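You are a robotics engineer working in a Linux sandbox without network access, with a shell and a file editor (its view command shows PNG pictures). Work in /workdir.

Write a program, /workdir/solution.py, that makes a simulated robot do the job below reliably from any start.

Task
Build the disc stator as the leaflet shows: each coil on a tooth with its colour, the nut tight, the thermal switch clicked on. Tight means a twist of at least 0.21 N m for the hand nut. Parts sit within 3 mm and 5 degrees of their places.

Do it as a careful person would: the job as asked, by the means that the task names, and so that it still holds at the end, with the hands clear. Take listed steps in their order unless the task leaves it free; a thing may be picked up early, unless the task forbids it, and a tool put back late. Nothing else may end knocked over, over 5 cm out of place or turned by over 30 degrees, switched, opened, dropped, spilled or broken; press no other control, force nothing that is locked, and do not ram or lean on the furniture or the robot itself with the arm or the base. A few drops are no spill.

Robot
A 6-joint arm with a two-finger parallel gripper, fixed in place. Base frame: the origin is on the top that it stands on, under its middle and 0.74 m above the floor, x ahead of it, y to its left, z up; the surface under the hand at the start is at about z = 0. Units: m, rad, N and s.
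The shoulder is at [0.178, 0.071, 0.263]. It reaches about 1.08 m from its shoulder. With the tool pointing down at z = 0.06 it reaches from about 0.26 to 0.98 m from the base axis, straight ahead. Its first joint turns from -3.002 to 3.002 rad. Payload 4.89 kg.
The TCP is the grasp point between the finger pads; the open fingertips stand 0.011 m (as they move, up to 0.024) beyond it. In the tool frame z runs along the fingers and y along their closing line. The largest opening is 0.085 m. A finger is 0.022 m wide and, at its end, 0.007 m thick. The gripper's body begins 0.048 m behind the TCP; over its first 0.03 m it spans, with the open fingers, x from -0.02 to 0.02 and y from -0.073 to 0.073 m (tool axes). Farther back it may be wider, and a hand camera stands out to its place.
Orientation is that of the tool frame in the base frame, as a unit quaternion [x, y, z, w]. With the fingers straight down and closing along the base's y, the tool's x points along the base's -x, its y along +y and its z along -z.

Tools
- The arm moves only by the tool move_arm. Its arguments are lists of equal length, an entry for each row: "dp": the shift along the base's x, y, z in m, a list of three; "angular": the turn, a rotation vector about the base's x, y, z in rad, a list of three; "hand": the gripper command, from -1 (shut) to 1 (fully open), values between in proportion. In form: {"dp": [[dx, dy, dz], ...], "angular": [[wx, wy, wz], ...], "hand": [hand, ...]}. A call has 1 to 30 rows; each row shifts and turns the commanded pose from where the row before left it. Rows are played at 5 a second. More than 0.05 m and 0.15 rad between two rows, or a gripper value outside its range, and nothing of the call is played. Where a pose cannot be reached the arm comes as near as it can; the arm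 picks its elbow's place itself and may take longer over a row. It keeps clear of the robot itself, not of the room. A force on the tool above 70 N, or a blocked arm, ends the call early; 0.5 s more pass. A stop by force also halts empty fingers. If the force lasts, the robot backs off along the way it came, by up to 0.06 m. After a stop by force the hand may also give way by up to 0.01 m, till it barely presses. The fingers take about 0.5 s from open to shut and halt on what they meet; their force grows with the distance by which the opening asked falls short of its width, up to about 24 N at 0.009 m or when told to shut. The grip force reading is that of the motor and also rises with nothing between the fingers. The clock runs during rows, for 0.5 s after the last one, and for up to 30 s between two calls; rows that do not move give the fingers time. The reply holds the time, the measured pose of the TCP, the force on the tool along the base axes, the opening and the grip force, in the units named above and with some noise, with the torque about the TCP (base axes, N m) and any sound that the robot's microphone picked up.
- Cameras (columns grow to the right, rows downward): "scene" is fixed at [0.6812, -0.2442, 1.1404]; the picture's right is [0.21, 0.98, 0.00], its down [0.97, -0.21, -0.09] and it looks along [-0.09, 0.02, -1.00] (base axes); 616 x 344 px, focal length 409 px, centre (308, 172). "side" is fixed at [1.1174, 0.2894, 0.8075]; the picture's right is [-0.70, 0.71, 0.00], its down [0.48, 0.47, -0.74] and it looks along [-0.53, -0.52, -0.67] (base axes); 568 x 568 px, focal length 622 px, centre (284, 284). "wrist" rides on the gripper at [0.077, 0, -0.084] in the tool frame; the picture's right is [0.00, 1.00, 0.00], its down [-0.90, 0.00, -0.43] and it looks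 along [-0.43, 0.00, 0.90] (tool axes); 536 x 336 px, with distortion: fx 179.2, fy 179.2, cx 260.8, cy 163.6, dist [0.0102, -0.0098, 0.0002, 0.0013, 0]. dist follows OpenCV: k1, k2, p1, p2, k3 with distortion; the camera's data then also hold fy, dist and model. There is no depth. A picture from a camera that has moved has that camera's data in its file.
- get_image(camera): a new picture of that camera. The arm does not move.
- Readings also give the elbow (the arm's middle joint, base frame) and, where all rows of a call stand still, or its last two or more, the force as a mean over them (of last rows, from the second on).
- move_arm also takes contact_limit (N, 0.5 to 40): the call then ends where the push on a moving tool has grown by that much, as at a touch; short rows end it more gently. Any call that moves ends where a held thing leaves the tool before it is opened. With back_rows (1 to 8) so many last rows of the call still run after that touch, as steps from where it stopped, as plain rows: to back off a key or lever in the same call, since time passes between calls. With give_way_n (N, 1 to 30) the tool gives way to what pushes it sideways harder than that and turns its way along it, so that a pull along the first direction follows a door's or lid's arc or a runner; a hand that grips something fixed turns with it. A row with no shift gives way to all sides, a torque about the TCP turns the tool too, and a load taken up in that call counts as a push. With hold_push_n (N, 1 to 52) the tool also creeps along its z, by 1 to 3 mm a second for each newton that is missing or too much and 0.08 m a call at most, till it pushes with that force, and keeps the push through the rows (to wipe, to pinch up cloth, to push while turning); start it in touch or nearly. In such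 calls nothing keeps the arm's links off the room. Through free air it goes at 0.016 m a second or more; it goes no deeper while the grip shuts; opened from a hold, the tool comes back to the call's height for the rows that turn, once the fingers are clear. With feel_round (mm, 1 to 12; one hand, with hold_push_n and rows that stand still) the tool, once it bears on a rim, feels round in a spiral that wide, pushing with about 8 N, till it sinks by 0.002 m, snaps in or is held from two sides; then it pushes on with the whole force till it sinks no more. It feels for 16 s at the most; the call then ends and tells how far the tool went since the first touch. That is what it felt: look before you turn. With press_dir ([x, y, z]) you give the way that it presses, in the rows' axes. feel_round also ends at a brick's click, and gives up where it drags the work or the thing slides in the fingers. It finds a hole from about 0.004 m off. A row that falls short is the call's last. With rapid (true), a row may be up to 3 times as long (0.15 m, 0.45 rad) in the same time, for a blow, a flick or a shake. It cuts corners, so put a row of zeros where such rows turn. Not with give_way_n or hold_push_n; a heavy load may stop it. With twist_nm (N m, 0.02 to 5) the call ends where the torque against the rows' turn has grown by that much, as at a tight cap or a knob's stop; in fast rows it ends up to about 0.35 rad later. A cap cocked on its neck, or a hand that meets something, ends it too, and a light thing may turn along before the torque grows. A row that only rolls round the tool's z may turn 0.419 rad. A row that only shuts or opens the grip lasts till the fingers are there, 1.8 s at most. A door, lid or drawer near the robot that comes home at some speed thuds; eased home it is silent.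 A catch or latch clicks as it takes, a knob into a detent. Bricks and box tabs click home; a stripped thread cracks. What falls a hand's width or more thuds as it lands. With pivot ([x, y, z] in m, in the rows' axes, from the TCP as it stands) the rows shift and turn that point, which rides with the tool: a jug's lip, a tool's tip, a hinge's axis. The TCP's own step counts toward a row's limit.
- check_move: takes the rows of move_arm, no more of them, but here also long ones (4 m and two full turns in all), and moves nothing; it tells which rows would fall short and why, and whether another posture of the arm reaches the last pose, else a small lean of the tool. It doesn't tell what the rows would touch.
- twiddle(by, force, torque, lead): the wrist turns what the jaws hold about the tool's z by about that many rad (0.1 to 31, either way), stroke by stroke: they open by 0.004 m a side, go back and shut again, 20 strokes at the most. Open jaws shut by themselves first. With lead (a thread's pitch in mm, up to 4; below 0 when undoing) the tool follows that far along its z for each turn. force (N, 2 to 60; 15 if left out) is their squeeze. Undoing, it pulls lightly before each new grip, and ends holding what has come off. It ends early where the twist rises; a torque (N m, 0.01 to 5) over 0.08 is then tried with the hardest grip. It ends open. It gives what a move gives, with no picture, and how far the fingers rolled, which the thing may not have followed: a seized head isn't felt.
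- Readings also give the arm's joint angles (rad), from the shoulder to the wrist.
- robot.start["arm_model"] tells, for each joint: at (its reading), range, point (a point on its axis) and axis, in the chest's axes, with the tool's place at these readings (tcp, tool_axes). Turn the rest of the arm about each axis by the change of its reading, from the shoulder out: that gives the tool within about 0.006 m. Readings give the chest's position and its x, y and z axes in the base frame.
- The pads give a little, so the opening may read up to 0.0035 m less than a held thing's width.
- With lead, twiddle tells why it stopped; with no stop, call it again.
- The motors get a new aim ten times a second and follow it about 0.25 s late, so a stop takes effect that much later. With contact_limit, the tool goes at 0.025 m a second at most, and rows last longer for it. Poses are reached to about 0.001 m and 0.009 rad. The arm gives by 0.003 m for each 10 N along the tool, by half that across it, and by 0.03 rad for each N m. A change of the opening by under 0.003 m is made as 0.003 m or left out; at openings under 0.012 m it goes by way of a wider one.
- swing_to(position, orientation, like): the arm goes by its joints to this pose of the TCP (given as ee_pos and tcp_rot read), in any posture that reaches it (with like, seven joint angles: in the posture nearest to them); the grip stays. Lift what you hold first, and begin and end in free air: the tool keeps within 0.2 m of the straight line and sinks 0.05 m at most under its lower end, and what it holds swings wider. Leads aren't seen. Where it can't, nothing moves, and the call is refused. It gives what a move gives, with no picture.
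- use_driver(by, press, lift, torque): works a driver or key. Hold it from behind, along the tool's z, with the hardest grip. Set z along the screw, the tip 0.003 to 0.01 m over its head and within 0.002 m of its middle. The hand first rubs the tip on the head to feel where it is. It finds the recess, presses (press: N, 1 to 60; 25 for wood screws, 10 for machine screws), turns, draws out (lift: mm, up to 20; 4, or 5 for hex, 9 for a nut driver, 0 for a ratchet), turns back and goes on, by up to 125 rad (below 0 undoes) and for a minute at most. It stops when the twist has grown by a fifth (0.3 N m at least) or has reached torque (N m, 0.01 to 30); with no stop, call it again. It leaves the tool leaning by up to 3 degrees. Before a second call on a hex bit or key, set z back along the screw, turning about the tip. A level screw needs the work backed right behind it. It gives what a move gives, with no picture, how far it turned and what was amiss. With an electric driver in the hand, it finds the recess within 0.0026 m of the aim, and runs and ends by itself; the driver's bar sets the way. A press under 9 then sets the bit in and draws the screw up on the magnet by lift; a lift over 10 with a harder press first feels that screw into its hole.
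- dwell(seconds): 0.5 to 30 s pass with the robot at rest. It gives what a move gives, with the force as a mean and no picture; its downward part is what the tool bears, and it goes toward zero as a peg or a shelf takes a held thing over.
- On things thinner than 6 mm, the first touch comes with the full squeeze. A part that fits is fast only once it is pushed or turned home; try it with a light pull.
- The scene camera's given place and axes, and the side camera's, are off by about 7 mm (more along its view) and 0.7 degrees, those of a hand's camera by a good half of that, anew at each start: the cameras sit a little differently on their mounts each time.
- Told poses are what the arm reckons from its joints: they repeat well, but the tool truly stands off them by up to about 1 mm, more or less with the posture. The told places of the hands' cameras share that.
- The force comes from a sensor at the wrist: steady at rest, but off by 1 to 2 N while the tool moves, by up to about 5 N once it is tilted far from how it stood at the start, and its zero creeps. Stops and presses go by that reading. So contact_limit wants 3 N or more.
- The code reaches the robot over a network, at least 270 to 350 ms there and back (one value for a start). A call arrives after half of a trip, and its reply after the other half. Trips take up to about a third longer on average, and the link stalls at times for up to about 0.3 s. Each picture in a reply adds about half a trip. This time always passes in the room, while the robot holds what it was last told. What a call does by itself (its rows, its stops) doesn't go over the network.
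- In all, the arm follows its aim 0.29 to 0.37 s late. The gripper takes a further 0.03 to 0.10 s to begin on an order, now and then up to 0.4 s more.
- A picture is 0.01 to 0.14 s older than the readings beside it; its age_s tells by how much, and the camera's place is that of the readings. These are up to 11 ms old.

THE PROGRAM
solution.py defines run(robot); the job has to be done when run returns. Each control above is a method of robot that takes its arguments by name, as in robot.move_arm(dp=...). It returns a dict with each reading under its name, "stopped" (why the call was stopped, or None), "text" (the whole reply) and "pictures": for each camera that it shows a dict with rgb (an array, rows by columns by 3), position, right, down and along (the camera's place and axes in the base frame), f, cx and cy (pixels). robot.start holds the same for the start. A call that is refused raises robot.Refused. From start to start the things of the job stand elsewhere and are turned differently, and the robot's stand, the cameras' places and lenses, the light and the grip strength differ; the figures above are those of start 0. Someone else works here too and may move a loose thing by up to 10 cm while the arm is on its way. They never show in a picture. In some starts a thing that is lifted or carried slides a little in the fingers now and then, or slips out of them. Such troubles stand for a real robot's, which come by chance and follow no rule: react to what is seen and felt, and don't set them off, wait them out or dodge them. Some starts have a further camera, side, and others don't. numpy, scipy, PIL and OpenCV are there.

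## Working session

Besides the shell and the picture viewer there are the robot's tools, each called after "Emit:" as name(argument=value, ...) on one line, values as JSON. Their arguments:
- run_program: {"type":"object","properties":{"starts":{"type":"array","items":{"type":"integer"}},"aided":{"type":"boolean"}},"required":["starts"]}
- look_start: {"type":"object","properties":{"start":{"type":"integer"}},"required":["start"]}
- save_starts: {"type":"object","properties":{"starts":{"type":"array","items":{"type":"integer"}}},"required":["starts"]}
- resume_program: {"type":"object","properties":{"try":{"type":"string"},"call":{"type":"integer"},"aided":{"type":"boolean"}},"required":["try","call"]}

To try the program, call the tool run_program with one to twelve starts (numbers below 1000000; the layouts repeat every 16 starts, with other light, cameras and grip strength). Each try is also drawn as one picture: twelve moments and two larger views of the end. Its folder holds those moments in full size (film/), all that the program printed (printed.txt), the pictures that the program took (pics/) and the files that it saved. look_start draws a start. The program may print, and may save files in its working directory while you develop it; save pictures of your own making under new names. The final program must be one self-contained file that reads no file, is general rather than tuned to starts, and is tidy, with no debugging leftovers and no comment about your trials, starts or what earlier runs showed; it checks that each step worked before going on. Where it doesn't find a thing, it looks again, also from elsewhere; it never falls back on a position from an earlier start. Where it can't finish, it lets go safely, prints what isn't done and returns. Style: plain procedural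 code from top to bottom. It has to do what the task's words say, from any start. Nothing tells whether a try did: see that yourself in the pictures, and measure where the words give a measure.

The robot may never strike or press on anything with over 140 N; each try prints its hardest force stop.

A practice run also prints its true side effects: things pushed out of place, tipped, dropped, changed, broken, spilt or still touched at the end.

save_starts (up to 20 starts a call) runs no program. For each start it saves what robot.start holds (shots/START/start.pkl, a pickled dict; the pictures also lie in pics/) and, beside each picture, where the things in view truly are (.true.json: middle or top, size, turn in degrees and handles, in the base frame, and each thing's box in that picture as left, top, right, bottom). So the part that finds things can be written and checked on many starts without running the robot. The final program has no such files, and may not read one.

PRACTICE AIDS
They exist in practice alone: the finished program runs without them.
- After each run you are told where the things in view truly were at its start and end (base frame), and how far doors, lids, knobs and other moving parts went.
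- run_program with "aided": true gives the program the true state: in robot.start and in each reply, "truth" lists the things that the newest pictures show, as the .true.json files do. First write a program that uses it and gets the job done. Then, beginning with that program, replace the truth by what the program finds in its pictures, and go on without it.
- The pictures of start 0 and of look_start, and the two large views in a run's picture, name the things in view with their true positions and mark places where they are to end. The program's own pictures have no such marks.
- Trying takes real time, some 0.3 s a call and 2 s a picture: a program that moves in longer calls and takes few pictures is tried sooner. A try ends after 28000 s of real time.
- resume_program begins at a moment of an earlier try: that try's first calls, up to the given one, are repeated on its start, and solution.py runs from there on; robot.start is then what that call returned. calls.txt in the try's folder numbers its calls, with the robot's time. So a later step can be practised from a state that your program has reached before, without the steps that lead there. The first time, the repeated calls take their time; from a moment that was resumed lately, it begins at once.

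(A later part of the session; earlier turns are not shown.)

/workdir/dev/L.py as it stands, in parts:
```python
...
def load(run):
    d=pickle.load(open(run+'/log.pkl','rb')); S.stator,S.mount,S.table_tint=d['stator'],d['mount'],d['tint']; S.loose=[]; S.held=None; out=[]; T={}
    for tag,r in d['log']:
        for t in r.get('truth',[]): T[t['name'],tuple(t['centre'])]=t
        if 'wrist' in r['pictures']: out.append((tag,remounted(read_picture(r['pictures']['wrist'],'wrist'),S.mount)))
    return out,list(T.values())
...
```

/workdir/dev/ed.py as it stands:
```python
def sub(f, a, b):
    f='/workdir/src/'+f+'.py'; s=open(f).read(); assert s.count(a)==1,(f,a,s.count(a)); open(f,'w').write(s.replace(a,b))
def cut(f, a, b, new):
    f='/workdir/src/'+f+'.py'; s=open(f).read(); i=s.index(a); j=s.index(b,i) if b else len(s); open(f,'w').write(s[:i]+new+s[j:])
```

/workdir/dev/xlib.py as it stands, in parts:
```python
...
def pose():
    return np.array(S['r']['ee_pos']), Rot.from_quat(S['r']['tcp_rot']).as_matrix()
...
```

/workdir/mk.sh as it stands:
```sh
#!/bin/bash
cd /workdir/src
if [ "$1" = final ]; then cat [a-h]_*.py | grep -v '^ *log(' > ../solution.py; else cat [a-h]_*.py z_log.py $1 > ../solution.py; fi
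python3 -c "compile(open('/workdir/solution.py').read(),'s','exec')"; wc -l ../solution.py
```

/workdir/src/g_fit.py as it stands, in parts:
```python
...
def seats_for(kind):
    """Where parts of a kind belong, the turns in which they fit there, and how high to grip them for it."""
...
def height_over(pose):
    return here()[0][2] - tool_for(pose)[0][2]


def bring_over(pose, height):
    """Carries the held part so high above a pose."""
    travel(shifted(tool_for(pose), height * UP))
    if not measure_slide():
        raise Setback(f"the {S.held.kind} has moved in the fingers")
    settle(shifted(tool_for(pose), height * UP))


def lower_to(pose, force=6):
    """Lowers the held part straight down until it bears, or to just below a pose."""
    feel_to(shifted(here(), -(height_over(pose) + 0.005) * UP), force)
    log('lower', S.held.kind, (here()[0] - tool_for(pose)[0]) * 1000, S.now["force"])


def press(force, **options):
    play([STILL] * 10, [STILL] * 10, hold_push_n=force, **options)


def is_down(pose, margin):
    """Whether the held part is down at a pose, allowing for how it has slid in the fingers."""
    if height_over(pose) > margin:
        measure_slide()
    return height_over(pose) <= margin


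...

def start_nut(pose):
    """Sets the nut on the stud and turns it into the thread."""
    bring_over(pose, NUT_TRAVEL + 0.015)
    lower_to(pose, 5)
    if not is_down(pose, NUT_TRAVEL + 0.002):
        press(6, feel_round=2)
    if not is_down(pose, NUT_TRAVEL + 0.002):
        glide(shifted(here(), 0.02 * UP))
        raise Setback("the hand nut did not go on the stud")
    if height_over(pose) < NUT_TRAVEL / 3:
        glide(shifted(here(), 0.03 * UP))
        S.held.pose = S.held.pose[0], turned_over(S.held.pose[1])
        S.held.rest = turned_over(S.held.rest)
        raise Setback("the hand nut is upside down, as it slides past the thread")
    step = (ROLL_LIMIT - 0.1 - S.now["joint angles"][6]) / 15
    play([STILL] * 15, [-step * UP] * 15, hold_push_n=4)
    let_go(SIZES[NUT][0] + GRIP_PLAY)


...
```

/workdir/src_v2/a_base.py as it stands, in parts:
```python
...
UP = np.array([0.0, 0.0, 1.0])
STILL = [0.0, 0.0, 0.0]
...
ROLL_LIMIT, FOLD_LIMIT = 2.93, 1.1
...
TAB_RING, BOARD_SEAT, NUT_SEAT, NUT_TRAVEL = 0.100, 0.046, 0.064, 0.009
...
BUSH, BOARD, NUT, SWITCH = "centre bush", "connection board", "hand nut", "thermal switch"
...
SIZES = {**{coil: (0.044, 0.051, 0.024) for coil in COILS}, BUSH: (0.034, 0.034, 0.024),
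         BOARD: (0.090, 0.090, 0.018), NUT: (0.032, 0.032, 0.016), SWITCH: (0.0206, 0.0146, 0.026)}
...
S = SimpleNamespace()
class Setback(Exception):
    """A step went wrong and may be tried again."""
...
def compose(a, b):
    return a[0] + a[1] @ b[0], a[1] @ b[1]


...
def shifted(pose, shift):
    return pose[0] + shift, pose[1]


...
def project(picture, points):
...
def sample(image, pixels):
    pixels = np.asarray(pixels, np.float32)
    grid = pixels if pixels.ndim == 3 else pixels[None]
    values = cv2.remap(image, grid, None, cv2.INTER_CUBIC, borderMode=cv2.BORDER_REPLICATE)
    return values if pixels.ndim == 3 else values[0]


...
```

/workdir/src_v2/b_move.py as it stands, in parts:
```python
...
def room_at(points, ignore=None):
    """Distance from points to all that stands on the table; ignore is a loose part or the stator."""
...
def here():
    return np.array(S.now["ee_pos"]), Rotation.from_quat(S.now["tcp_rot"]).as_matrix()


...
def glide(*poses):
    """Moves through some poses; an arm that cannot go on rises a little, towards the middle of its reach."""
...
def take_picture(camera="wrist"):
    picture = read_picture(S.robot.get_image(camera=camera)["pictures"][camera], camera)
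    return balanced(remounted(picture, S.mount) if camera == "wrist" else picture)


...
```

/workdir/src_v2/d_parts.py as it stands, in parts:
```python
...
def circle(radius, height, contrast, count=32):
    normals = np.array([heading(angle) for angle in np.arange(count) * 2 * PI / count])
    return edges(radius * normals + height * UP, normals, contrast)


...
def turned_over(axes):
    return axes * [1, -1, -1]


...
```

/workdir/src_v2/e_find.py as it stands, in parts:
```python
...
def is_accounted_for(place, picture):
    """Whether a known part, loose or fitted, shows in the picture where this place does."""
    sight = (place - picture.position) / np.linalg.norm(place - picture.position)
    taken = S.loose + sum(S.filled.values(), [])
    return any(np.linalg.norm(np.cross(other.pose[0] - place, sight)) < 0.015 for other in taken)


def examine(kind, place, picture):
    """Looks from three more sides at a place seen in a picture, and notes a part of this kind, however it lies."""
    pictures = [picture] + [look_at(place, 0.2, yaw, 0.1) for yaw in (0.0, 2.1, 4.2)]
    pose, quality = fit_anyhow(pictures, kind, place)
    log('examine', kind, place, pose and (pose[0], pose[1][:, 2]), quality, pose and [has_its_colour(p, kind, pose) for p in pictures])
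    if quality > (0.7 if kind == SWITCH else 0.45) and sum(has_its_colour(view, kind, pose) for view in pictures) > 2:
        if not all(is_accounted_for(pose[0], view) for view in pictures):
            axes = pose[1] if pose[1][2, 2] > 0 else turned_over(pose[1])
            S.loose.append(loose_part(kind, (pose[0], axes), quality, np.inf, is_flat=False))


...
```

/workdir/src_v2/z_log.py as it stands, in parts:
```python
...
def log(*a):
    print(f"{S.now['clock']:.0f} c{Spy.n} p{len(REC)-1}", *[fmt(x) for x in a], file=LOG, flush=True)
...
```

```bash
cd /workdir/dev && python3 - <<'E'
from ed import *
cut('g_fit','def start_nut(pose):','    step = (ROLL_LIMIT','''def shows_collar():
    """Whether the upper face of the held nut is uneven: the collar that belongs underneath shades it."""
    picture, middle = take_picture(), compose(here(), S.held.pose)[0]
    face = np.vstack([circle(radius, SIZES[NUT][2] / 2, STILL)[:, :3] for radius in np.linspace(0.008, 0.0125, 4)])
    dark, light = np.percentile(sample(picture.rgb, project(picture, middle + face))[:, 1], [8, 70])
    log('collar', 1 - dark / light)
    return dark < 0.7 * light


def start_nut(pose):
    """Sets the nut on the stud and turns it into the thread."""
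    bring_over(pose, NUT_TRAVEL + 0.015)
    if shows_collar():
        S.held.pose = S.held.pose[0], turned_over(S.held.pose[1])
        S.held.rest = turned_over(S.held.rest)
        raise Setback("the hand nut is upside down")
    lower_to(pose, 5)
    if not is_down(pose, NUT_TRAVEL + 0.002):
        press(6, feel_round=2)
    if not is_down(pose, NUT_TRAVEL + 0.002) or height_over(pose) < NUT_TRAVEL / 3:
        glide(shifted(here(), 0.03 * UP))
        raise Setback("the hand nut did not meet the thread")
''')
E
cd .. && ./mk.sh
```

```text
1393 ../solution.py
```

Emit:
resume_program(try="038_start99", call=348)

```text
start 99: the program ran to its end; ended at 608 s after 19 calls; force stops 0; side effects: none; picture: runs/039_start99/film.png
truly, at the start (base frame, m): red coil middle [0.629, -0.41, 0.012], turned 104.0 degrees; yellow coil middle [0.842, -0.3, 0.012], turned 98.0 degrees; blue coil middle [0.717, -0.338, 0.012], turned 29.0 degrees; red coil middle [0.92, -0.431, 0.012], turned -147.0 degrees; yellow coil middle [0.735, -0.023, 0.012], turned 87.0 degrees; blue coil middle [0.168, -0.442, 0.012], turned 41.0 degrees; red coil middle [0.723, -0.158, 0.012], turned 50.0 degrees; yellow coil middle [0.327, -0.253, 0.012], turned -92.0 degrees; blue coil middle [0.342, -0.147, 0.012], turned -146.0 degrees; centre bush middle [0.989, -0.294, 0.012], turned 74.0 degrees; connection board middle [0.318, -0.394, 0.009], turned -169.0 degrees; hand nut middle [0.447, -0.427, 0.008], turned -129.0 degrees; thermal switch middle [0.723, -0.268, 0.008], turned 160.0 degrees
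truly, at the end (base frame, m): red coil middle [0.573, -0.255, 0.034], turned 31.0 degrees; yellow coil middle [0.559, -0.332, 0.034], turned -50.0 degrees; blue coil middle [0.481, -0.332, 0.034], turned -130.0 degrees; red coil middle [0.52, -0.346, 0.034], turned -90.0 degrees; yellow coil middle [0.46, -0.295, 0.034], turned -170.0 degrees; blue coil middle [0.58, -0.295, 0.034], turned -10.0 degrees; red coil middle [0.467, -0.254, 0.034], turned 150.0 degrees; yellow coil middle [0.54, -0.228, 0.034], turned 70.0 degrees; blue coil middle [0.499, -0.227, 0.034], turned 110.0 degrees; centre bush middle [0.52, -0.285, 0.034], turned 52.0 degrees; connection board middle [0.52, -0.285, 0.055], turned -127.0 degrees; hand nut middle [0.423, -0.453, 0.008], turned 73.0 degrees; thermal switch middle [0.723, -0.268, 0.008], turned 160.0 degrees; leaflet middle [-0.1, -0.589, 0.133], turned -180.0 degrees
Stopped: the stator was not found. Not done: red coil, yellow coil, blue coil, centre bush, connection board, hand nut, thermal switch.
```

```bash
cd /workdir && cat > dev/shim.py <<'E'
import sys,pickle,glob
d=pickle.load(open(glob.glob(f'/workdir/runs/{sys.argv[1]}*')[0]+'/rec.pkl','rb'))
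open('/workdir/src/z_r.py','w').write(f'''
def find_stator():
    S.stator=(np.array({d['stator'][0].tolist()}),np.array({d['stator'][1].tolist()})); S.mount=np.array({d['mount'].tolist()}); S.table_tint=np.array({d['tint'].tolist()}); S.colours={d['colours']}
''')
E
python3 dev/shim.py 038_start99 && ./mk.sh z_r.py
```

```text
1396 ../solution.py
```

Emit:
resume_program(try="038_start99", call=348)

```text
start 99: the program ran to its end; ended at 9555 s after 3020 calls; force stops 0; side effects: none; picture: runs/040_start99/film.png
truly, at the start (base frame, m): red coil middle [0.629, -0.41, 0.012], turned 104.0 degrees; yellow coil middle [0.842, -0.3, 0.012], turned 98.0 degrees; blue coil middle [0.717, -0.338, 0.012], turned 29.0 degrees; red coil middle [0.92, -0.431, 0.012], turned -147.0 degrees; yellow coil middle [0.735, -0.023, 0.012], turned 87.0 degrees; blue coil middle [0.168, -0.442, 0.012], turned 41.0 degrees; red coil middle [0.723, -0.158, 0.012], turned 50.0 degrees; yellow coil middle [0.327, -0.253, 0.012], turned -92.0 degrees; blue coil middle [0.342, -0.147, 0.012], turned -146.0 degrees; centre bush middle [0.989, -0.294, 0.012], turned 74.0 degrees; connection board middle [0.318, -0.394, 0.009], turned -169.0 degrees; hand nut middle [0.447, -0.427, 0.008], turned -129.0 degrees; thermal switch middle [0.723, -0.268, 0.008], turned 160.0 degrees
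truly, at the end (base frame, m): red coil middle [0.573, -0.255, 0.034], turned 31.0 degrees; yellow coil middle [0.559, -0.332, 0.034], turned -50.0 degrees; blue coil middle [0.481, -0.332, 0.034], turned -130.0 degrees; red coil middle [0.52, -0.346, 0.034], turned -90.0 degrees; yellow coil middle [0.46, -0.295, 0.034], turned -170.0 degrees; blue coil middle [0.58, -0.295, 0.034], turned -10.0 degrees; red coil middle [0.467, -0.254, 0.034], turned 150.0 degrees; yellow coil middle [0.54, -0.228, 0.034], turned 70.0 degrees; blue coil middle [0.499, -0.227, 0.034], turned 110.0 degrees; connection board middle [0.52, -0.285, 0.055], turned -127.0 degrees; hand nut middle [0.423, -0.453, 0.008], turned 73.0 degrees; thermal switch middle [0.724, -0.267, 0.008], turned 159.0 degrees; leaflet middle [0.594, -0.591, 0.133], turned 178.0 degrees
Trying again: a centre bush lies out of reach.
Trying again: a centre bush lies out of reach.
Trying again: a centre bush lies out of reach.
Trying again: a centre bush lies out of reach.
Trying again: a centre bush lies out of reach.
Trying again: a centre bush lies out of reach.
Trying again: a centre bush lies out of reach.
Trying again: a centre bush lies out of reach.
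Trying again: a centre bush lies out of reach.
Trying again: a centre bush lies out of reach.
Trying again: the fingers did not close on the centre bush.
Trying again: the centre bush is not as it was seen before.
Trying again: a centre bush lies out of reach.
Trying again: a centre bush lies out of reach.
Trying again: a centre bush lies out of reach.
Trying again: a centre bush lies out of reach.
Stopped: the centre bush could not be fitted. Not done: centre bush, connection board, hand nut, thermal switch.
```

```bash
cd /workdir && cat >> dev/shim.py <<'E'
open('/workdir/src/z_r.py','a').write(f'''
_fit_all=fit_all
def fit_all(kind):
    if list(SIZES).index(kind) < {sys.argv[2]}: S.filled[kind]=seats_for(kind)
    else: _fit_all(kind)
''')
E
python3 dev/shim.py 038_start99 5 && ./mk.sh z_r.py; grep -E 'examine' runs/040_start99/log.txt | cut -c1-200 | awk '{q=$(NF-4); if (q>0.45) print}' | head -30
```

```text
1401 ../solution.py
895 c116 p36 examine centre bush [0.5086 -0.2303 0.0784] ([0.5046 -0.2155 0.0412] [-0.2061 0.968 0.1432]) 0.5938 (True False False True)
1215 c223 p80 examine centre bush [1.1072 -0.4857 0.0947] ([1.0616 -0.4727 0.1279] [0.0117 0.9454 -0.3258]) 0.4583 (True True True True)
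1784 c407 p149 examine centre bush [1.1559 -0.5022 0.0356] ([1.1279 -0.4946 0.062] [0.0057 0.9475 -0.3198]) 0.4844 (True True True True)
2326 c568 p206 examine centre bush [1.1755 -0.4951 0.0686] ([1.1959 -0.4946 0.0635] [0.0664 0.9313 -0.3582]) 0.5104 (True True True True)
2716 c697 p249 examine centre bush [-0.1352 -0.1148 0.0529] ([-0.1029 -0.1341 0.0776] [0.2412 0.949 0.2031]) 0.4844 (True True True True)
3262 c867 p306 examine centre bush [1.1545 -0.4927 0.0722] ([1.21 -0.49 0.07] [-0.02 0.9788 -0.204]) 0.5208 (True True True True)
3592 c981 p348 examine centre bush [-0.0995 -0.1891 0.0732] ([-0.1067 -0.1815 0.0969] [0.3662 0.907 -0.2081]) 0.5 (True True True True)
4363 c1256 p434 examine centre bush [0.4296 -0.3181 0.0488] ([0.4235 -0.2975 0.0187] [0.9761 0.1639 -0.1428]) 0.4635 (True True True True)
4710 c1371 p469 examine centre bush [0.4639 -0.2181 0.0424] ([0.4864 -0.2227 0.0445] [0.8372 0.5468 0.0087]) 0.4635 (True True True False)
4918 c1439 p491 examine centre bush [0.4918 -0.2 0.0395] ([0.5061 -0.2171 0.0372] [0.9968 0.0711 0.0354]) 0.474 (False True True True)
5366 c1590 p541 examine centre bush [1.20 -0.27 0.04] ([1.1623 -0.2544 0.0782] [0.4268 0.9038 -0.0294]) 0.5 (True True True True)
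5630 c1679 p569 examine centre bush [0.4645 -0.3272 0.0682] ([0.4682 -0.3314 0.0437] [-0.5741 0.8187 -0.0096]) 0.5104 (True True False True)
5731 c1708 p580 examine centre bush [-0.1687 -0.1774 0.0093] ([-0.1094 -0.181 0.092] [0.383 0.901 -0.2037]) 0.5052 (True True True True)
6082 c1818 p616 examine centre bush [-0.1355 -0.1868 0.0287] ([-0.147 -0.1895 0.0093] [0.5518 0.818 -0.1623]) 0.474 (True True True True)
6336 c1899 p641 examine centre bush [0.4808 -0.3488 0.0416] ([0.4843 -0.3433 0.0373] [-0.8787 0.4747 -0.0504]) 0.4583 (True True True True)
6666 c2011 p678 examine centre bush [1.1905 0.1047 0.0575] ([1.35 0.20 -0.01] [-0.5304 0.8411 0.1062]) 0.8177 (False False False False)
6763 c2040 p689 examine centre bush [0.723 -0.2731 0.0142] ([0.7226 -0.2674 0.0053] [0.3482 0.9353 0.063]) 0.4583 (True True True True)
6814 c2063 p694 examine centre bush [0.7226 -0.2674 0.0053] ([0.7236 -0.2675 0.0069] [0.3648 0.93 0.0452]) 0.6667 (True True True True)
6971 c2127 p714 examine centre bush [0.5166 -0.215 0.0642] ([0.4864 -0.2227 0.038] [-0.4885 0.8717 0.0381]) 0.4635 (False True False True)
7635 c2358 p788 examine centre bush [1.1171 -0.5782 0.0838] ([1.0906 -0.5404 0.1207] [0.889 0.4035 0.2165]) 0.5469 (True True True True)
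7795 c2415 p806 examine centre bush [0.5118 -0.2145 0.0619] ([0.4854 -0.224 0.0391] [-0.5364 0.8439 -0.0115]) 0.4792 (False True True True)
7986 c2485 p828 examine centre bush [0.6317 -0.274 0.0804] ([0.5882 -0.2866 0.0404] [-0.0953 0.9939 0.0547]) 0.4948 (True True True True)
8617 c2702 p904 examine centre bush [1.1418 -0.613 0.0257] ([1.1523 -0.6459 0.0478] [0.9285 0.3443 0.1389]) 0.5469 (True True True True)
9497 c3003 p1004 examine centre bush [1.21 0.12 0.05] ([1.22 0.12 0.05] [-0.4632 0.8859 0.0272]) 0.7396 (False False False False)
9538 c3019 p1011 examine centre bush [1.1925 -0.5053 0.0293] ([1.1175 -0.487 0.0799] [0.0045 0.9466 -0.3224]) 0.4583 (True True True True)
```

Emit:
resume_program(try="038_start99", call=348)

```text
start 99: the program ran to its end; ended at 1541 s after 387 calls; force stops 0; side effects: none; picture: runs/041_start99/film.png
truly, at the start (base frame, m): red coil middle [0.629, -0.41, 0.012], turned 104.0 degrees; yellow coil middle [0.842, -0.3, 0.012], turned 98.0 degrees; blue coil middle [0.717, -0.338, 0.012], turned 29.0 degrees; red coil middle [0.92, -0.431, 0.012], turned -147.0 degrees; yellow coil middle [0.735, -0.023, 0.012], turned 87.0 degrees; blue coil middle [0.168, -0.442, 0.012], turned 41.0 degrees; red coil middle [0.723, -0.158, 0.012], turned 50.0 degrees; yellow coil middle [0.327, -0.253, 0.012], turned -92.0 degrees; blue coil middle [0.342, -0.147, 0.012], turned -146.0 degrees; centre bush middle [0.989, -0.294, 0.012], turned 74.0 degrees; connection board middle [0.318, -0.394, 0.009], turned -169.0 degrees; hand nut middle [0.447, -0.427, 0.008], turned -129.0 degrees; thermal switch middle [0.723, -0.268, 0.008], turned 160.0 degrees
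truly, at the end (base frame, m): red coil middle [0.573, -0.255, 0.034], turned 31.0 degrees; yellow coil middle [0.559, -0.332, 0.034], turned -50.0 degrees; blue coil middle [0.481, -0.332, 0.034], turned -130.0 degrees; red coil middle [0.52, -0.346, 0.034], turned -90.0 degrees; yellow coil middle [0.46, -0.295, 0.034], turned -170.0 degrees; blue coil middle [0.58, -0.295, 0.034], turned -10.0 degrees; red coil middle [0.467, -0.254, 0.034], turned 150.0 degrees; yellow coil middle [0.54, -0.228, 0.034], turned 70.0 degrees; blue coil middle [0.499, -0.227, 0.034], turned 110.0 degrees; connection board middle [0.52, -0.285, 0.055], turned -127.0 degrees; hand nut middle [0.52, -0.285, 0.072], turned 45.0 degrees; thermal switch middle [0.52, -0.185, 0.035], turned -180.0 degrees; leaflet middle [0.586, -0.581, 0.133], turned 178.0 degrees
Trying again: the hand nut is upside down.
Trying again: the hand nut slipped out of the fingers.
Trying again: the hand nut slipped out of the fingers.
Trying again: the hand nut slipped out of the fingers.
Trying again: the hand nut is upside down.
The stator is built.
```

```bash
cd /workdir; grep -v -E 'seated|parts|short|hint' runs/041_start99/log.txt | cut -c1-190; echo; grep -h -E 'examine' runs/03[3-8]*/log.txt | sed -E 's/^[0-9]+ c[0-9]+ p[0-9]+ examine //; s/^([a-z]+ [a-z]+) \[[^]]*\]/\1/' | awk '{q=$(NF-4); if (q>0.44) print}' | sort | cut -c1-130 | awk '{print $1,$2,$3,$4,$5,$(NF-4),$(NF-3) $(NF-2) $(NF-1) $NF}' | sed 's/True/T/g; s/False/F/g' | tr '\n' ';'
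```

```text
627 c26 p7 follow hand nut [0.4244 -0.4514 0.008] [-0.001 0.0018 0.] 0 0.7083
635 c30 p7 grip hand nut 0.0315 [-0.0009 0.0007 0.0002]
640 c33 p8 held hand nut [-0.20 -0.20 -2.68] 0.4583
643 c36 p9 collar 0.4851
643 c36 p9 SETBACK the hand nut is upside down
650 c39 p9 down hand nut [0.5199 -0.075 0.008] 0.01716 [0.0005 0.0006 -0.0029]
660 c48 p11 shift hand nut [0.5205 -0.0743 0.008] 1 0.1636 -0.6981 0.032
671 c51 p12 follow hand nut [0.5176 -0.0767 0.008] [-0.0029 -0.0024 0.] 0 0.3542
676 c54 p13 follow hand nut [0.5224 -0.0737 0.008] [0.0019 0.0006 0.] 0 1
687 c59 p13 grip hand nut 0.032 [0.0006 -0.0004 0.0005]
689 c62 p13 !! stopped in row 18: the held thing left the tool; the commanded pose is now the measured one () [0.4947 -0.0561 0.0718]
694 c62 p13 SETBACK the hand nut slipped out of the fingers
815 c109 p28 examine hand nut [0.4604 -0.0465 0.0063] ([0.4646 -0.0463 0.0136] [0.7865 0.6174 -0.0187]) 0.6198 (True True True True)
815 c110 p28 shift hand nut [0.4646 -0.0463 0.0136] 1 0.2387 -0.6981 0.032
839 c117 p29 grip hand nut 0.032 [-0.0006 0.0002 0.0008]
849 c121 p29 down hand nut [0.4599 -0.045 0.0083] 0.1863 [0.0003 -0.0006 0.0049]
864 c131 p31 follow hand nut [0.4608 -0.047 0.008] [0.0003 -0.0003 0.] 0 0.8958
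872 c136 p31 grip hand nut 0.0315 [0.0001 -0.0001 -0.0009]
873 c138 p31 !! stopped in row 9: the held thing left the tool; the commanded pose is now the measured one () [0.5165 -0.2251 0.1064]
876 c138 p31 SETBACK the hand nut slipped out of the fingers
969 c177 p43 follow hand nut [0.4533 -0.021 0.008] [-0.0004 0.0029 0.] 0 0.6667
977 c181 p43 grip hand nut 0.0315 [-0.0003 -0.0001 -0.0003]
978 c183 p43 !! stopped in row 11: the held thing left the tool; the commanded pose is now the measured one (heard: thud) [0.4911 -0.0979 0.1261]
981 c183 p43 SETBACK the hand nut slipped out of the fingers
997 c194 p46 follow hand nut [0.4831 -0.0805 0.008] [0.0003 0.0009 0.] 0 0.7083
1004 c198 p46 grip hand nut 0.032 [0.0003 -0.0011 -0.0003]
1011 c201 p47 held hand nut [-0.34 -0.14 -3.53] 0.4583
1014 c204 p48 collar 0.4981
1014 c204 p48 SETBACK the hand nut is upside down
1022 c207 p48 down hand nut [0.5199 -0.075 0.008] 0.01704 [-0.0003 -0.0002 -0.0033]
1031 c216 p50 shift hand nut [0.5196 -0.0749 0.008] 1 0.1635 -0.6981 0.032
1042 c219 p51 follow hand nut [0.5177 -0.0768 0.008] [-0.0019 -0.002 0.] 0 0.3542
1046 c222 p52 follow hand nut [0.5215 -0.0745 0.008] [0.0019 0.0004 0.] 0 1
1058 c227 p52 grip hand nut 0.0315 [0.0002 -0.0013 -0.]
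1068 c231 p52 down hand nut [0.4899 -0.075 0.016] 0.03169 [0.0005 0.0002 0.0004]
1195 c280 p67 examine hand nut [0.486 -0.0765 -0.001] ([0.4901 -0.076 0.0122] [0.249 0.9683 -0.0184]) 0.6562 (True True True True)
1195 c281 p67 shift hand nut [0.4901 -0.076 0.0122] 1 0.2244 0.7854 0.032
1222 c289 p68 grip hand nut 0.0313 [-0.0011 0.0004 0.0007]
1233 c293 p68 down hand nut [0.5199 -0.075 0.0083] 0.3292 [0.0001 0.0005 0.0056]
1248 c303 p70 follow hand nut [0.516 -0.0725 0.008] [0.0002 -0.0001 0.] 0 0.9167
1254 c306 p70 grip hand nut 0.032 [-0.0002 0.0001 -0.0007]
1258 c309 p71 held hand nut [-0.0732 -0.0588 -0.1687] 0.8333
1260 c311 p72 collar 0.1103
1262 c312 p72 lower hand nut [-0.33 0.42 9.30] (0 0.6 0.8)
1335 c322 p73 twiddle 0.3 None 13 () (-0.09 -0.06 -0.02) [0.40 0.03 -3.57]
1390 c324 p73 twiddle 0.3 None 13 () (-0.08 -0.05 -0.02) [0.30 0.23 -3.37]
1442 c327 p73 twiddle 0.3 the twist at the wrist rose to the torque asked for 8.919 () (-0.1 -0.05 -0.02) [-0.10 0.03 -1.87]
1458 c341 p77 follow thermal switch [0.7232 -0.268 0.0073] [0.0001 0.0001 0.] 0.002264 1
1469 c345 p78 follow thermal switch [0.723 -0.2685 0.0073] [-0.0002 -0.0005 0.] 0.01155 1
1469 c345 p78 switch ([0.723 -0.2685 0.0073] [[-0.9427 -0.      0.3336] [ 0.3336 -0.      0.9427] [-0.      1.      0.    ]]) {1: np.float32(-0.14091948), -1: np.float32(0.23111847)}
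1469 c346 p78 shift thermal switch [0.723 -0.2685 0.0073] 1 0.1971 -0.6981 0.0206
1481 c350 p79 follow thermal switch [0.7231 -0.2678 0.0073] [0.0001 0.0007 0.] -0.01294 1
1488 c354 p79 grip thermal switch 0.0207 [-0.0003 -0.0003 -0.0001]
1498 c358 p79 down thermal switch [0.73 -0.225 0.013] 0.03106 [0.0004 0.0004 0.0013]
1511 c366 p81 switch ([0.7316 -0.2207 0.013] [[-0.9438 -0.3305  0.    ] [ 0.3305 -0.9438  0.    ] [ 0.      0.      1.    ]]) {1: np.float32(-0.13658771)}
1515 c371 p82 follow thermal switch [0.7318 -0.2203 0.013] [0.0002 0.0003 0.] -0.006173 1
1524 c376 p82 grip thermal switch 0.0207 [0.0002 -0.0005 0.0009]
1528 c379 p83 held thermal switch [-0.521 -0.0338 0.4944] 0.85
1530 c380 p83 lower thermal switch [0.30 0.18 8.50] (-0.9 2.2 0)
1530 c381 p83 !! stopped in row 10: it sank and bears again, or is held from two sides; the commanded pose is now the measured one (heard: snap) [0.5203 -0.1848 0.0547]
1534 c381 p83 pressed [0.2021 0.585 -0.1014] (0 -0.1 0.7) True

blue coil ([0.3075 -0.2823 0.0247] 0.6875 (TTTT);blue coil ([0.399 -0.4476 0.0121] 0.5417 (TTFF);blue coil ([0.401 -0.4453 0.0168] 0.5521 (TTFT);blue coil ([0.4079 -0.1065 0.0111] 0.9982]) 0.9708(TTT);blue coil ([0.408 -0.1068 0.0112] 0.9975]) 0.9625(TTT);blue coil ([0.4082 -0.1064 0.0102] 0.7469 (FTTT);blue coil ([0.4083 -0.1065 0.0108] 0.9992]) 0.9792(TTT);blue coil ([0.4118 -0.107 0.0114] 0.9947]) 0.5958(TTT);blue coil ([0.4392 -0.1097 0.0125] 0.6769]) 0.2167(FFF);blue coil ([0.4425 -0.0437 0.0105] 1 (TTTT);blue coil ([0.464 -0.0471 0.0228] 0.6615 (TTTT);blue coil ([0.4808 -0.3324 0.0341] 0.9992]) 0.9417(TTT);blue coil ([0.4809 -0.3324 0.0342] 0.9997]) 0.9417(TTT);blue coil ([0.481 -0.3319 0.0342] 0.9986]) 0.9708(TTT);blue coil ([0.4852 -0.0462 0.0227] 0.7396 (TTTT);blue coil ([0.5159 0.0058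 0.0215] 0.7344 (TTTT);blue coil ([0.5494 0.0056 0.0278] 0.6458 (TTTT);blue coil ([0.5608 -0.1331 0.0225] 0.6823 (TTTT);blue coil ([0.6056 -0.1877 0.0206] 0.4792 (FFFF);blue coil ([0.618 -0.1994 0.011] 0.4427 (FFFF);blue coil ([0.6607 -0.3213 0.025] 0.7969 (TTTT);blue coil ([0.7028 -0.1635 0.0274] 0.7083 (TTTT);blue coil ([0.7031 -0.1633 0.0284] 0.7396 (TTTT);blue coil ([0.7441 -0.3061 0.0214] 0.95 (TTTT);blue coil ([0.8427 -0.0757 0.0091] 0.9955]) 0.2583(FFF);blue coil ([0.8438 -0.45 0.0115] 0.8469 (TTTT);blue coil ([0.8445 -0.4493 0.0117] 0.999]) 0.9708(TTT);blue coil ([0.8514 -0.1078 0.0109] 0.9987]) 0.9833(TTT);blue coil None 0 None blue coilNone0None;centre bush ([0.0254 -0.5043 0.0267] 0.4583 (FFFF);centre bush ([0.0608 -0.506 0.0348] 0.4479 (TFFF);centre bush ([0.0767 -0.3055 0.0245] 0.4896 (FFFF);centre bush ([0.3459 -0.1074 0.0031] 0.6198 (TTTT);centre bush ([0.3495 -0.1138 0.0059] 0.9887]) 0.5(TTT);centre bush ([0.4263 -0.2317 0.0173] 0.8774]) 0.4514(TTT);centre bush ([0.4567 -0.216 0.044] 0.4844 (TTTT);centre bush ([0.4674 -0.3324 0.0447] 0.4635 (TTTF);centre bush ([0.4676 -0.3319 0.0454] 0.4479 (TTFF);centre bush ([0.4683 -0.3327 0.0445] 0.4583 (TTTT);centre bush ([0.4684 -0.3315 0.0409] 0.4427 (FTFT);centre bush ([0.4688 -0.331 0.0437] 0.4531 (FTFT);centre bush ([0.4688 -0.3329 0.0419] 0.4948 (TTFT);centre bush ([0.4796 -0.293 0.0373] 0.461]) 0.5208(FTF);centre bush ([0.4827 -0.3453 0.0448] 0.4635 (TTTT);centre bush ([0.4834 -0.3445 0.0435] 0.5104 (TFTF);centre bush ([0.5046 -0.2171 0.0404] 0.4583 (FFFT);centre bush ([0.5051 -0.2173 0.0399] 0.474 (TTTT);centre bush ([0.5322 -0.2182 0.0521] 0.5159]) 0.2917(TTF);centre bush ([0.5583 -0.0151 0.0169] 0.4531 (TTTT);centre bush ([0.588 -0.3061 0.0386] 0.4635 (TFFF);centre bush ([0.5916 -0.2875 0.0379] 0.4531 (FTFT);centre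 bush ([0.708 -0.2546 0.0231] 0.4635 (TTTT);centre bush ([0.7341 -0.2667 0.0204] 0.5208 (TTTT);centre bush ([0.7842 -0.2255 0.0187] 0.4948 (TTTT);centre bush ([0.7871 -0.349 0.0148] 0.5521 (TTTT);centre bush ([0.7875 -0.2573 0.0207] 0.5417 (TTTT);centre bush ([0.8052 -0.2223 0.0178] 0.5104 (TTTT);centre bush ([1.0523 -0.4224 0.135] 0.4479 (TTTT);centre bush ([1.24 -0.54 -0.01] 0.4844 (TTTT);centre bush None 0 None centre bushNone0None;centre bush None 0 None centre bushNone0None;centre bush None 0 None centre bushNone0None;centre bush None 0 None centre bushNone0None;connection board ([0.3295 -0.1975 0.0178] 0.9978 (TTTT);connection board ([0.3378 -0.2403 0.0227] 0.9241 (TTTT);connection board ([0.3732 -0.2475 0.0159] 0.9732 (TTTT);connection board ([0.3891 -0.1658 0.021] 0.9464 (TTTT);connection board ([0.6837 -0.2424 0.0324] 0.9152 (TTTT);connection board ([0.6843 -0.2428 0.0322] 0.9286 (TTTT);connection board ([0.685 -0.337 0.0316] 0.7835 (TTTT);connection board ([0.6853 -0.2433 0.0322] 0.8884 (TTTT);connection board ([0.6854 -0.2434 0.0321] 0.9487 (TTTT);connection board ([0.6856 -0.2439 0.0323] 0.9375 (TTTT);connection board ([0.6865 -0.2443 0.0318] 0.875 (TTTT);connection board ([0.7081 -0.3299 0.0161] 0.9286 (TTTT);hand nut ([0.1894 -0.3751 0.0127] 0.6615 (TTTT);hand nut ([0.2328 -0.379 0.0139] 0.6771 (TTTT);hand nut ([0.2597 -0.3769 0.0135] 0.651 (TTTT);hand nut ([0.3247 -0.307 0.0131] 0.6302 (TTTT);hand nut ([0.333 -0.2891 0.0145] 0.6406 (TTTT);hand nut ([0.3641 -0.2586 0.0138] 0.6406 (TTTT);hand nut ([0.4433 -0.3087 0.0385] 0.4531 (TTTT);hand nut ([0.449 -0.289 0.0406] 0.5052 (TTTT);hand nut ([0.4501 -0.2873 0.0404] 0.4792 (TTTT);hand nut ([0.4507 -0.287 0.0375] 0.4792 (TTTT);hand nut ([0.4508 -0.2871 0.0394] 0.4948 (TTTT);hand nut ([0.4522 -0.3056 0.0392] 0.4792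 (TTTT);hand nut ([0.4525 -0.3056 0.0394] 0.4844 (TTTT);hand nut ([0.4525 -0.3057 0.0393] 0.4948 (TTTT);hand nut ([0.4525 -0.3059 0.0391] 0.4688 (TTTT);hand nut ([0.4543 -0.307 0.0411] 0.4583 (TTTT);hand nut ([0.4543 -0.3072 0.0412] 0.4792 (TTTT);hand nut ([0.4621 -0.3172 0.0372] 0.5 (TFFF);hand nut ([0.4656 -0.2674 0.0526] 0.6146 (FFFF);hand nut ([0.4659 -0.3166 0.0435] 0.5885 (FTFT);hand nut ([0.4667 -0.3156 0.0412] 0.599 (TFFT);hand nut ([0.4668 -0.3156 0.0416] 0.5938 (TFFT);hand nut ([0.4984 -0.3442 0.0424] 0.5312 (FFFF);hand nut ([0.5372 -0.3356 0.0498] 0.5781 (TFTT);hand nut ([0.5373 -0.3356 0.0496] 0.5573 (TFTT);hand nut ([0.5373 -0.3359 0.049] 0.5573 (TFTT);hand nut ([0.5406 -0.3434 0.042] 0.5625 (TFTT);hand nut ([0.5406 -0.3435 0.042] 0.5573 (TFTT);hand nut ([0.5406 -0.3438 0.0421] 0.5521 (TFTT);hand nut ([0.5407 -0.3441 0.0424] 0.5365 (TFTT);hand nut ([0.5408 -0.3452 0.0477] 0.4792 (TFFT);hand nut ([0.541 -0.3449 0.0466] 0.4844 (TFTT);hand nut ([0.5412 -0.3452 0.0452] 0.5104 (TFTT);hand nut ([0.5413 -0.3448 0.0445] 0.4896 (TFTT);hand nut ([0.5413 -0.345 0.0423] 0.5677 (TFTT);hand nut ([0.5414 -0.3453 0.0421] 0.6042 (TFTT);hand nut ([0.5415 -0.3453 0.0423] 0.625 (TFTT);hand nut ([0.5415 -0.3454 0.0421] 0.625 (TFTT);hand nut ([0.5504 -0.3464 0.0308] 0.474 (TTTT);hand nut ([0.5571 -0.3451 0.0424] 0.4427 (FTTT);hand nut ([0.5721 -0.3316 0.0397] 0.4427 (TTTT);hand nut ([0.5722 -0.3319 0.0392] 0.4688 (TTTT);hand nut ([0.5738 -0.336 0.04] 0.4688 (FTTT);hand nut ([0.5868 -0.1953 0.017] 0.9688 (TTTT);red coil ([0.2086 -0.3675 0.0256] 0.8229 (TTTT);red coil ([0.3495 -0.3794 0.0228] 0.7031 (TTTT);red coil ([0.3641 -0.3837 0.026] 0.9062 (TTTT);red coil ([0.4546 0.0163 0.0258] 0.8385 (TTTT);red coil ([0.6286 -0.3658 0.022] 0.7292 (TTTT);red coil ([0.63 -0.0466 0.0263] 0.8229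 (TTTT);red coil ([0.6867 -0.1578 0.0248] 0.8802 (TTTT);red coil ([0.6956 -0.1719 0.0226] 0.75 (TTTT);red coil ([0.6986 -0.3182 0.023] 0.8229 (TTTT);red coil ([0.7034 -0.1968 0.0217] 0.849 (TTTT);red coil ([0.708 -0.1341 0.022] 0.8385 (TTTT);red coil ([0.7214 -0.1065 0.0259] 0.9115 (TTTT);red coil ([0.7233 -0.2525 0.0251] 0.9271 (TTTT);red coil ([0.7505 -0.3752 0.0221] 0.7812 (TTTT);red coil ([0.7723 -0.197 0.0266] 0.6979 (TTTT);red coil ([0.7751 -0.1666 0.0222] 0.7708 (TTTT);thermal switch ([-0.0438 -0.5062 0.0384] 0.65 (TTTT);yellow coil ([0.3211 -0.2798 0.0128] 0.9719 (TTTT);yellow coil ([0.3559 -0.3706 0.0231] 0.7865 (TTTT);yellow coil ([0.3999 -0.073 0.0258] 0.7865 (TTTT);yellow coil ([0.4519 -0.19 0.0209] 0.9594 (TTTT);yellow coil ([0.5029 0.0437 0.0233] 0.875 (TFTT);yellow coil ([0.5902 -0.0158 0.0271] 0.8854 (TTTT);yellow coil ([0.6055 -0.0447 0.0233] 0.776 (TTTT);yellow coil ([0.6146 -0.0412 0.0212] 0.8177 (TTTT);yellow coil ([0.6691 -0.1991 0.0233] 0.7396 (TTTT);yellow coil ([0.7054 -0.2869 0.0117] 0.7281 (FTTT);yellow coil ([0.7056 -0.2864 0.0114] 0.85 (TTTT);yellow coil ([0.7118 -0.1118 0.0227] 0.7604 (TTTT);yellow coil ([0.8054 -0.2284 0.022] 0.9427 (TTTT);yellow coil ([0.8425 -0.1137 0.0264] 0.8854 (TTTT);
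```

```bash
cd /workdir/dev && python3 - <<'E'
from ed import *
sub('e_find','        if not all(is_accounted_for(pose[0], view) for view in pictures):','        if room_at(pose[0][None])[0] > 0 and not all(is_accounted_for(pose[0], view) for view in pictures):')
E
cat > ../solution.py <<'E'
def run(robot):
    r = robot.move_arm(dp=[[0,0,0]]*5, angular=[[0,0,0]]*5, hand=[-1]*5)
    print(r['opening'], r['moment'], r['joint angles'][6])
    for k in range(10):
        r = robot.move_arm(dp=[[0,0,0]]*4, angular=[[0,0,0.012]]+[[0,0,0]]*3, hand=[-1]*4)
        print(k, r['moment'][2], round(r['joint angles'][6],3))
E
```

```text
(no output)
```

Emit:
resume_program(try="038_start89", call=357)

```text
start 89: the program ran to its end; ended at 827 s after 11 calls; force stops 0; side effects: st nut is still touched; picture: runs/042_start89/film.png
truly, at the start (base frame, m): red coil middle [0.238, -0.229, 0.012], turned 167.0 degrees; yellow coil middle [0.705, -0.365, 0.012], turned -34.0 degrees; blue coil middle [0.921, -0.257, 0.012], turned 149.0 degrees; red coil middle [0.686, -0.158, 0.012], turned -23.0 degrees; yellow coil middle [0.78, -0.154, 0.012], turned 106.0 degrees; blue coil middle [0.497, -0.422, 0.012], turned -17.0 degrees; red coil middle [0.522, -0.111, 0.012], turned 40.0 degrees; yellow coil middle [0.413, -0.076, 0.012], turned 141.0 degrees; blue coil middle [0.17, -0.498, 0.012], turned -179.0 degrees; centre bush middle [0.623, -0.422, 0.012], turned -76.0 degrees; connection board middle [0.3, -0.327, 0.009], turned 89.0 degrees; hand nut middle [0.394, -0.415, 0.008], turned -84.0 degrees; thermal switch middle [0.794, -0.243, 0.008], turned 20.0 degrees; leaflet middle [0.489, -0.585, 0.133], turned 179.0 degrees; scrap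 tray middle [0.025, -0.335, 0.015], turned -180.0 degrees
truly, at the end (base frame, m): red coil middle [0.467, -0.254, 0.034], turned 149.0 degrees; yellow coil middle [0.541, -0.228, 0.034], turned 70.0 degrees; blue coil middle [0.481, -0.331, 0.034], turned -130.0 degrees; red coil middle [0.52, -0.345, 0.034], turned -90.0 degrees; yellow coil middle [0.559, -0.331, 0.034], turned -50.0 degrees; blue coil middle [0.58, -0.295, 0.034], turned -10.0 degrees; red coil middle [0.573, -0.254, 0.034], turned 30.0 degrees; yellow coil middle [0.46, -0.296, 0.034], turned -170.0 degrees; blue coil middle [0.499, -0.228, 0.034], turned 110.0 degrees; centre bush middle [0.52, -0.285, 0.034], turned 14.0 degrees; connection board middle [0.52, -0.285, 0.055], turned 89.0 degrees; hand nut middle [0.52, -0.285, 0.072], turned -59.0 degrees; thermal switch middle [0.794, -0.243, 0.008], turned 20.0 degrees; leaflet middle [0.489, -0.585, 0.133], turned 179.0 degrees
0.0312 [0.11, -0.12, 0.0] 0.072
0 -0.03 0.065
1 -0.16 0.054
2 -0.03 0.044
3 -0.22 0.03
4 -0.07 0.019
5 -0.08 0.005
6 -0.13 -0.002
7 -0.2 -0.016
8 -0.2 -0.03
9 -0.11 -0.038
```

```bash
cd /workdir && cat > solution.py <<'E'
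def run(robot):
    r = robot.get_image(camera='side')
    print([(t['name'], t.get('turn'), t) for t in r['truth'] if 'nut' in t['name']])
    r = robot.move_arm(dp=[[0,0,0]]*5, angular=[[0,0,0]]*5, hand=[-1]*5)
    for k in range(14):
        r = robot.move_arm(dp=[[0,0,0]]*5, angular=[[0,0,-0.006]]+[[0,0,0]]*4, hand=[-1]*5)
        t = [t for t in robot.get_image(camera='side')['truth'] if 'nut' in t['name']]
        print(k, r['moment'][2], round(r['joint angles'][6],3), t and {a: b for a, b in t[0].items() if 'turn' in a or 'yaw' in a})
E
```

```text
(no output)
```

Emit:
resume_program(try="038_start89", call=357, aided=true)

```text
start 89: the program ran to its end; ended at 845 s after 30 calls; force stops 0; side effects: st nut is still touched; picture: runs/043_start89/film.png
truly, at the start (base frame, m): red coil middle [0.238, -0.229, 0.012], turned 167.0 degrees; yellow coil middle [0.705, -0.365, 0.012], turned -34.0 degrees; blue coil middle [0.921, -0.257, 0.012], turned 149.0 degrees; red coil middle [0.686, -0.158, 0.012], turned -23.0 degrees; yellow coil middle [0.78, -0.154, 0.012], turned 106.0 degrees; blue coil middle [0.497, -0.422, 0.012], turned -17.0 degrees; red coil middle [0.522, -0.111, 0.012], turned 40.0 degrees; yellow coil middle [0.413, -0.076, 0.012], turned 141.0 degrees; blue coil middle [0.17, -0.498, 0.012], turned -179.0 degrees; centre bush middle [0.623, -0.422, 0.012], turned -76.0 degrees; connection board middle [0.3, -0.327, 0.009], turned 89.0 degrees; hand nut middle [0.394, -0.415, 0.008], turned -84.0 degrees; thermal switch middle [0.794, -0.243, 0.008], turned 20.0 degrees; leaflet middle [0.489, -0.585, 0.133], turned 179.0 degrees; scrap tray middle [0.025, -0.335, 0.015], turned -180.0 degrees
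truly, at the end (base frame, m): red coil middle [0.467, -0.254, 0.034], turned 149.0 degrees; yellow coil middle [0.541, -0.228, 0.034], turned 70.0 degrees; blue coil middle [0.481, -0.331, 0.034], turned -130.0 degrees; red coil middle [0.52, -0.345, 0.034], turned -90.0 degrees; yellow coil middle [0.559, -0.331, 0.034], turned -50.0 degrees; blue coil middle [0.58, -0.295, 0.034], turned -10.0 degrees; red coil middle [0.573, -0.254, 0.034], turned 30.0 degrees; yellow coil middle [0.46, -0.296, 0.034], turned -170.0 degrees; blue coil middle [0.499, -0.228, 0.034], turned 110.0 degrees; connection board middle [0.52, -0.285, 0.055], turned 88.0 degrees; hand nut middle [0.52, -0.285, 0.072], turned -62.0 degrees; thermal switch middle [0.794, -0.243, 0.008], turned 20.0 degrees; leaflet middle [0.489, -0.585, 0.133], turned 179.0 degrees
[('hand nut', None, {'name': 'hand nut', 'centre': [0.52, -0.285, 0.072], 'size': [0.032, 0.032, 0.016], 'yaw': -61.0, 'tilt': 0, 'foot_top_z': [0.064, 0.08]})]
0 0.24 0.075 {'yaw': -61.0}
1 0.17 0.08 {'yaw': -61.0}
2 0.18 0.086 {'yaw': -61.0}
3 0.11 0.089 {'yaw': -61.0}
4 0.26 0.094 {'yaw': -61.0}
5 0.26 0.099 {'yaw': -62.0}
6 0.29 0.105 {'yaw': -62.0}
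7 0.07 0.112 {'yaw': -62.0}
8 0.24 0.115 {'yaw': -62.0}
9 0.09 0.129 {'yaw': -62.0}
10 0.06 0.133 {'yaw': -62.0}
11 0.19 0.136 {'yaw': -62.0}
12 0.25 0.141 {'yaw': -62.0}
13 0.1 0.147 {'yaw': -62.0}
```

```bash
cd /workdir && ./mk.sh && rm -rf src_v3 && cp -r src src_v3
```

```text
1393 ../solution.py
```

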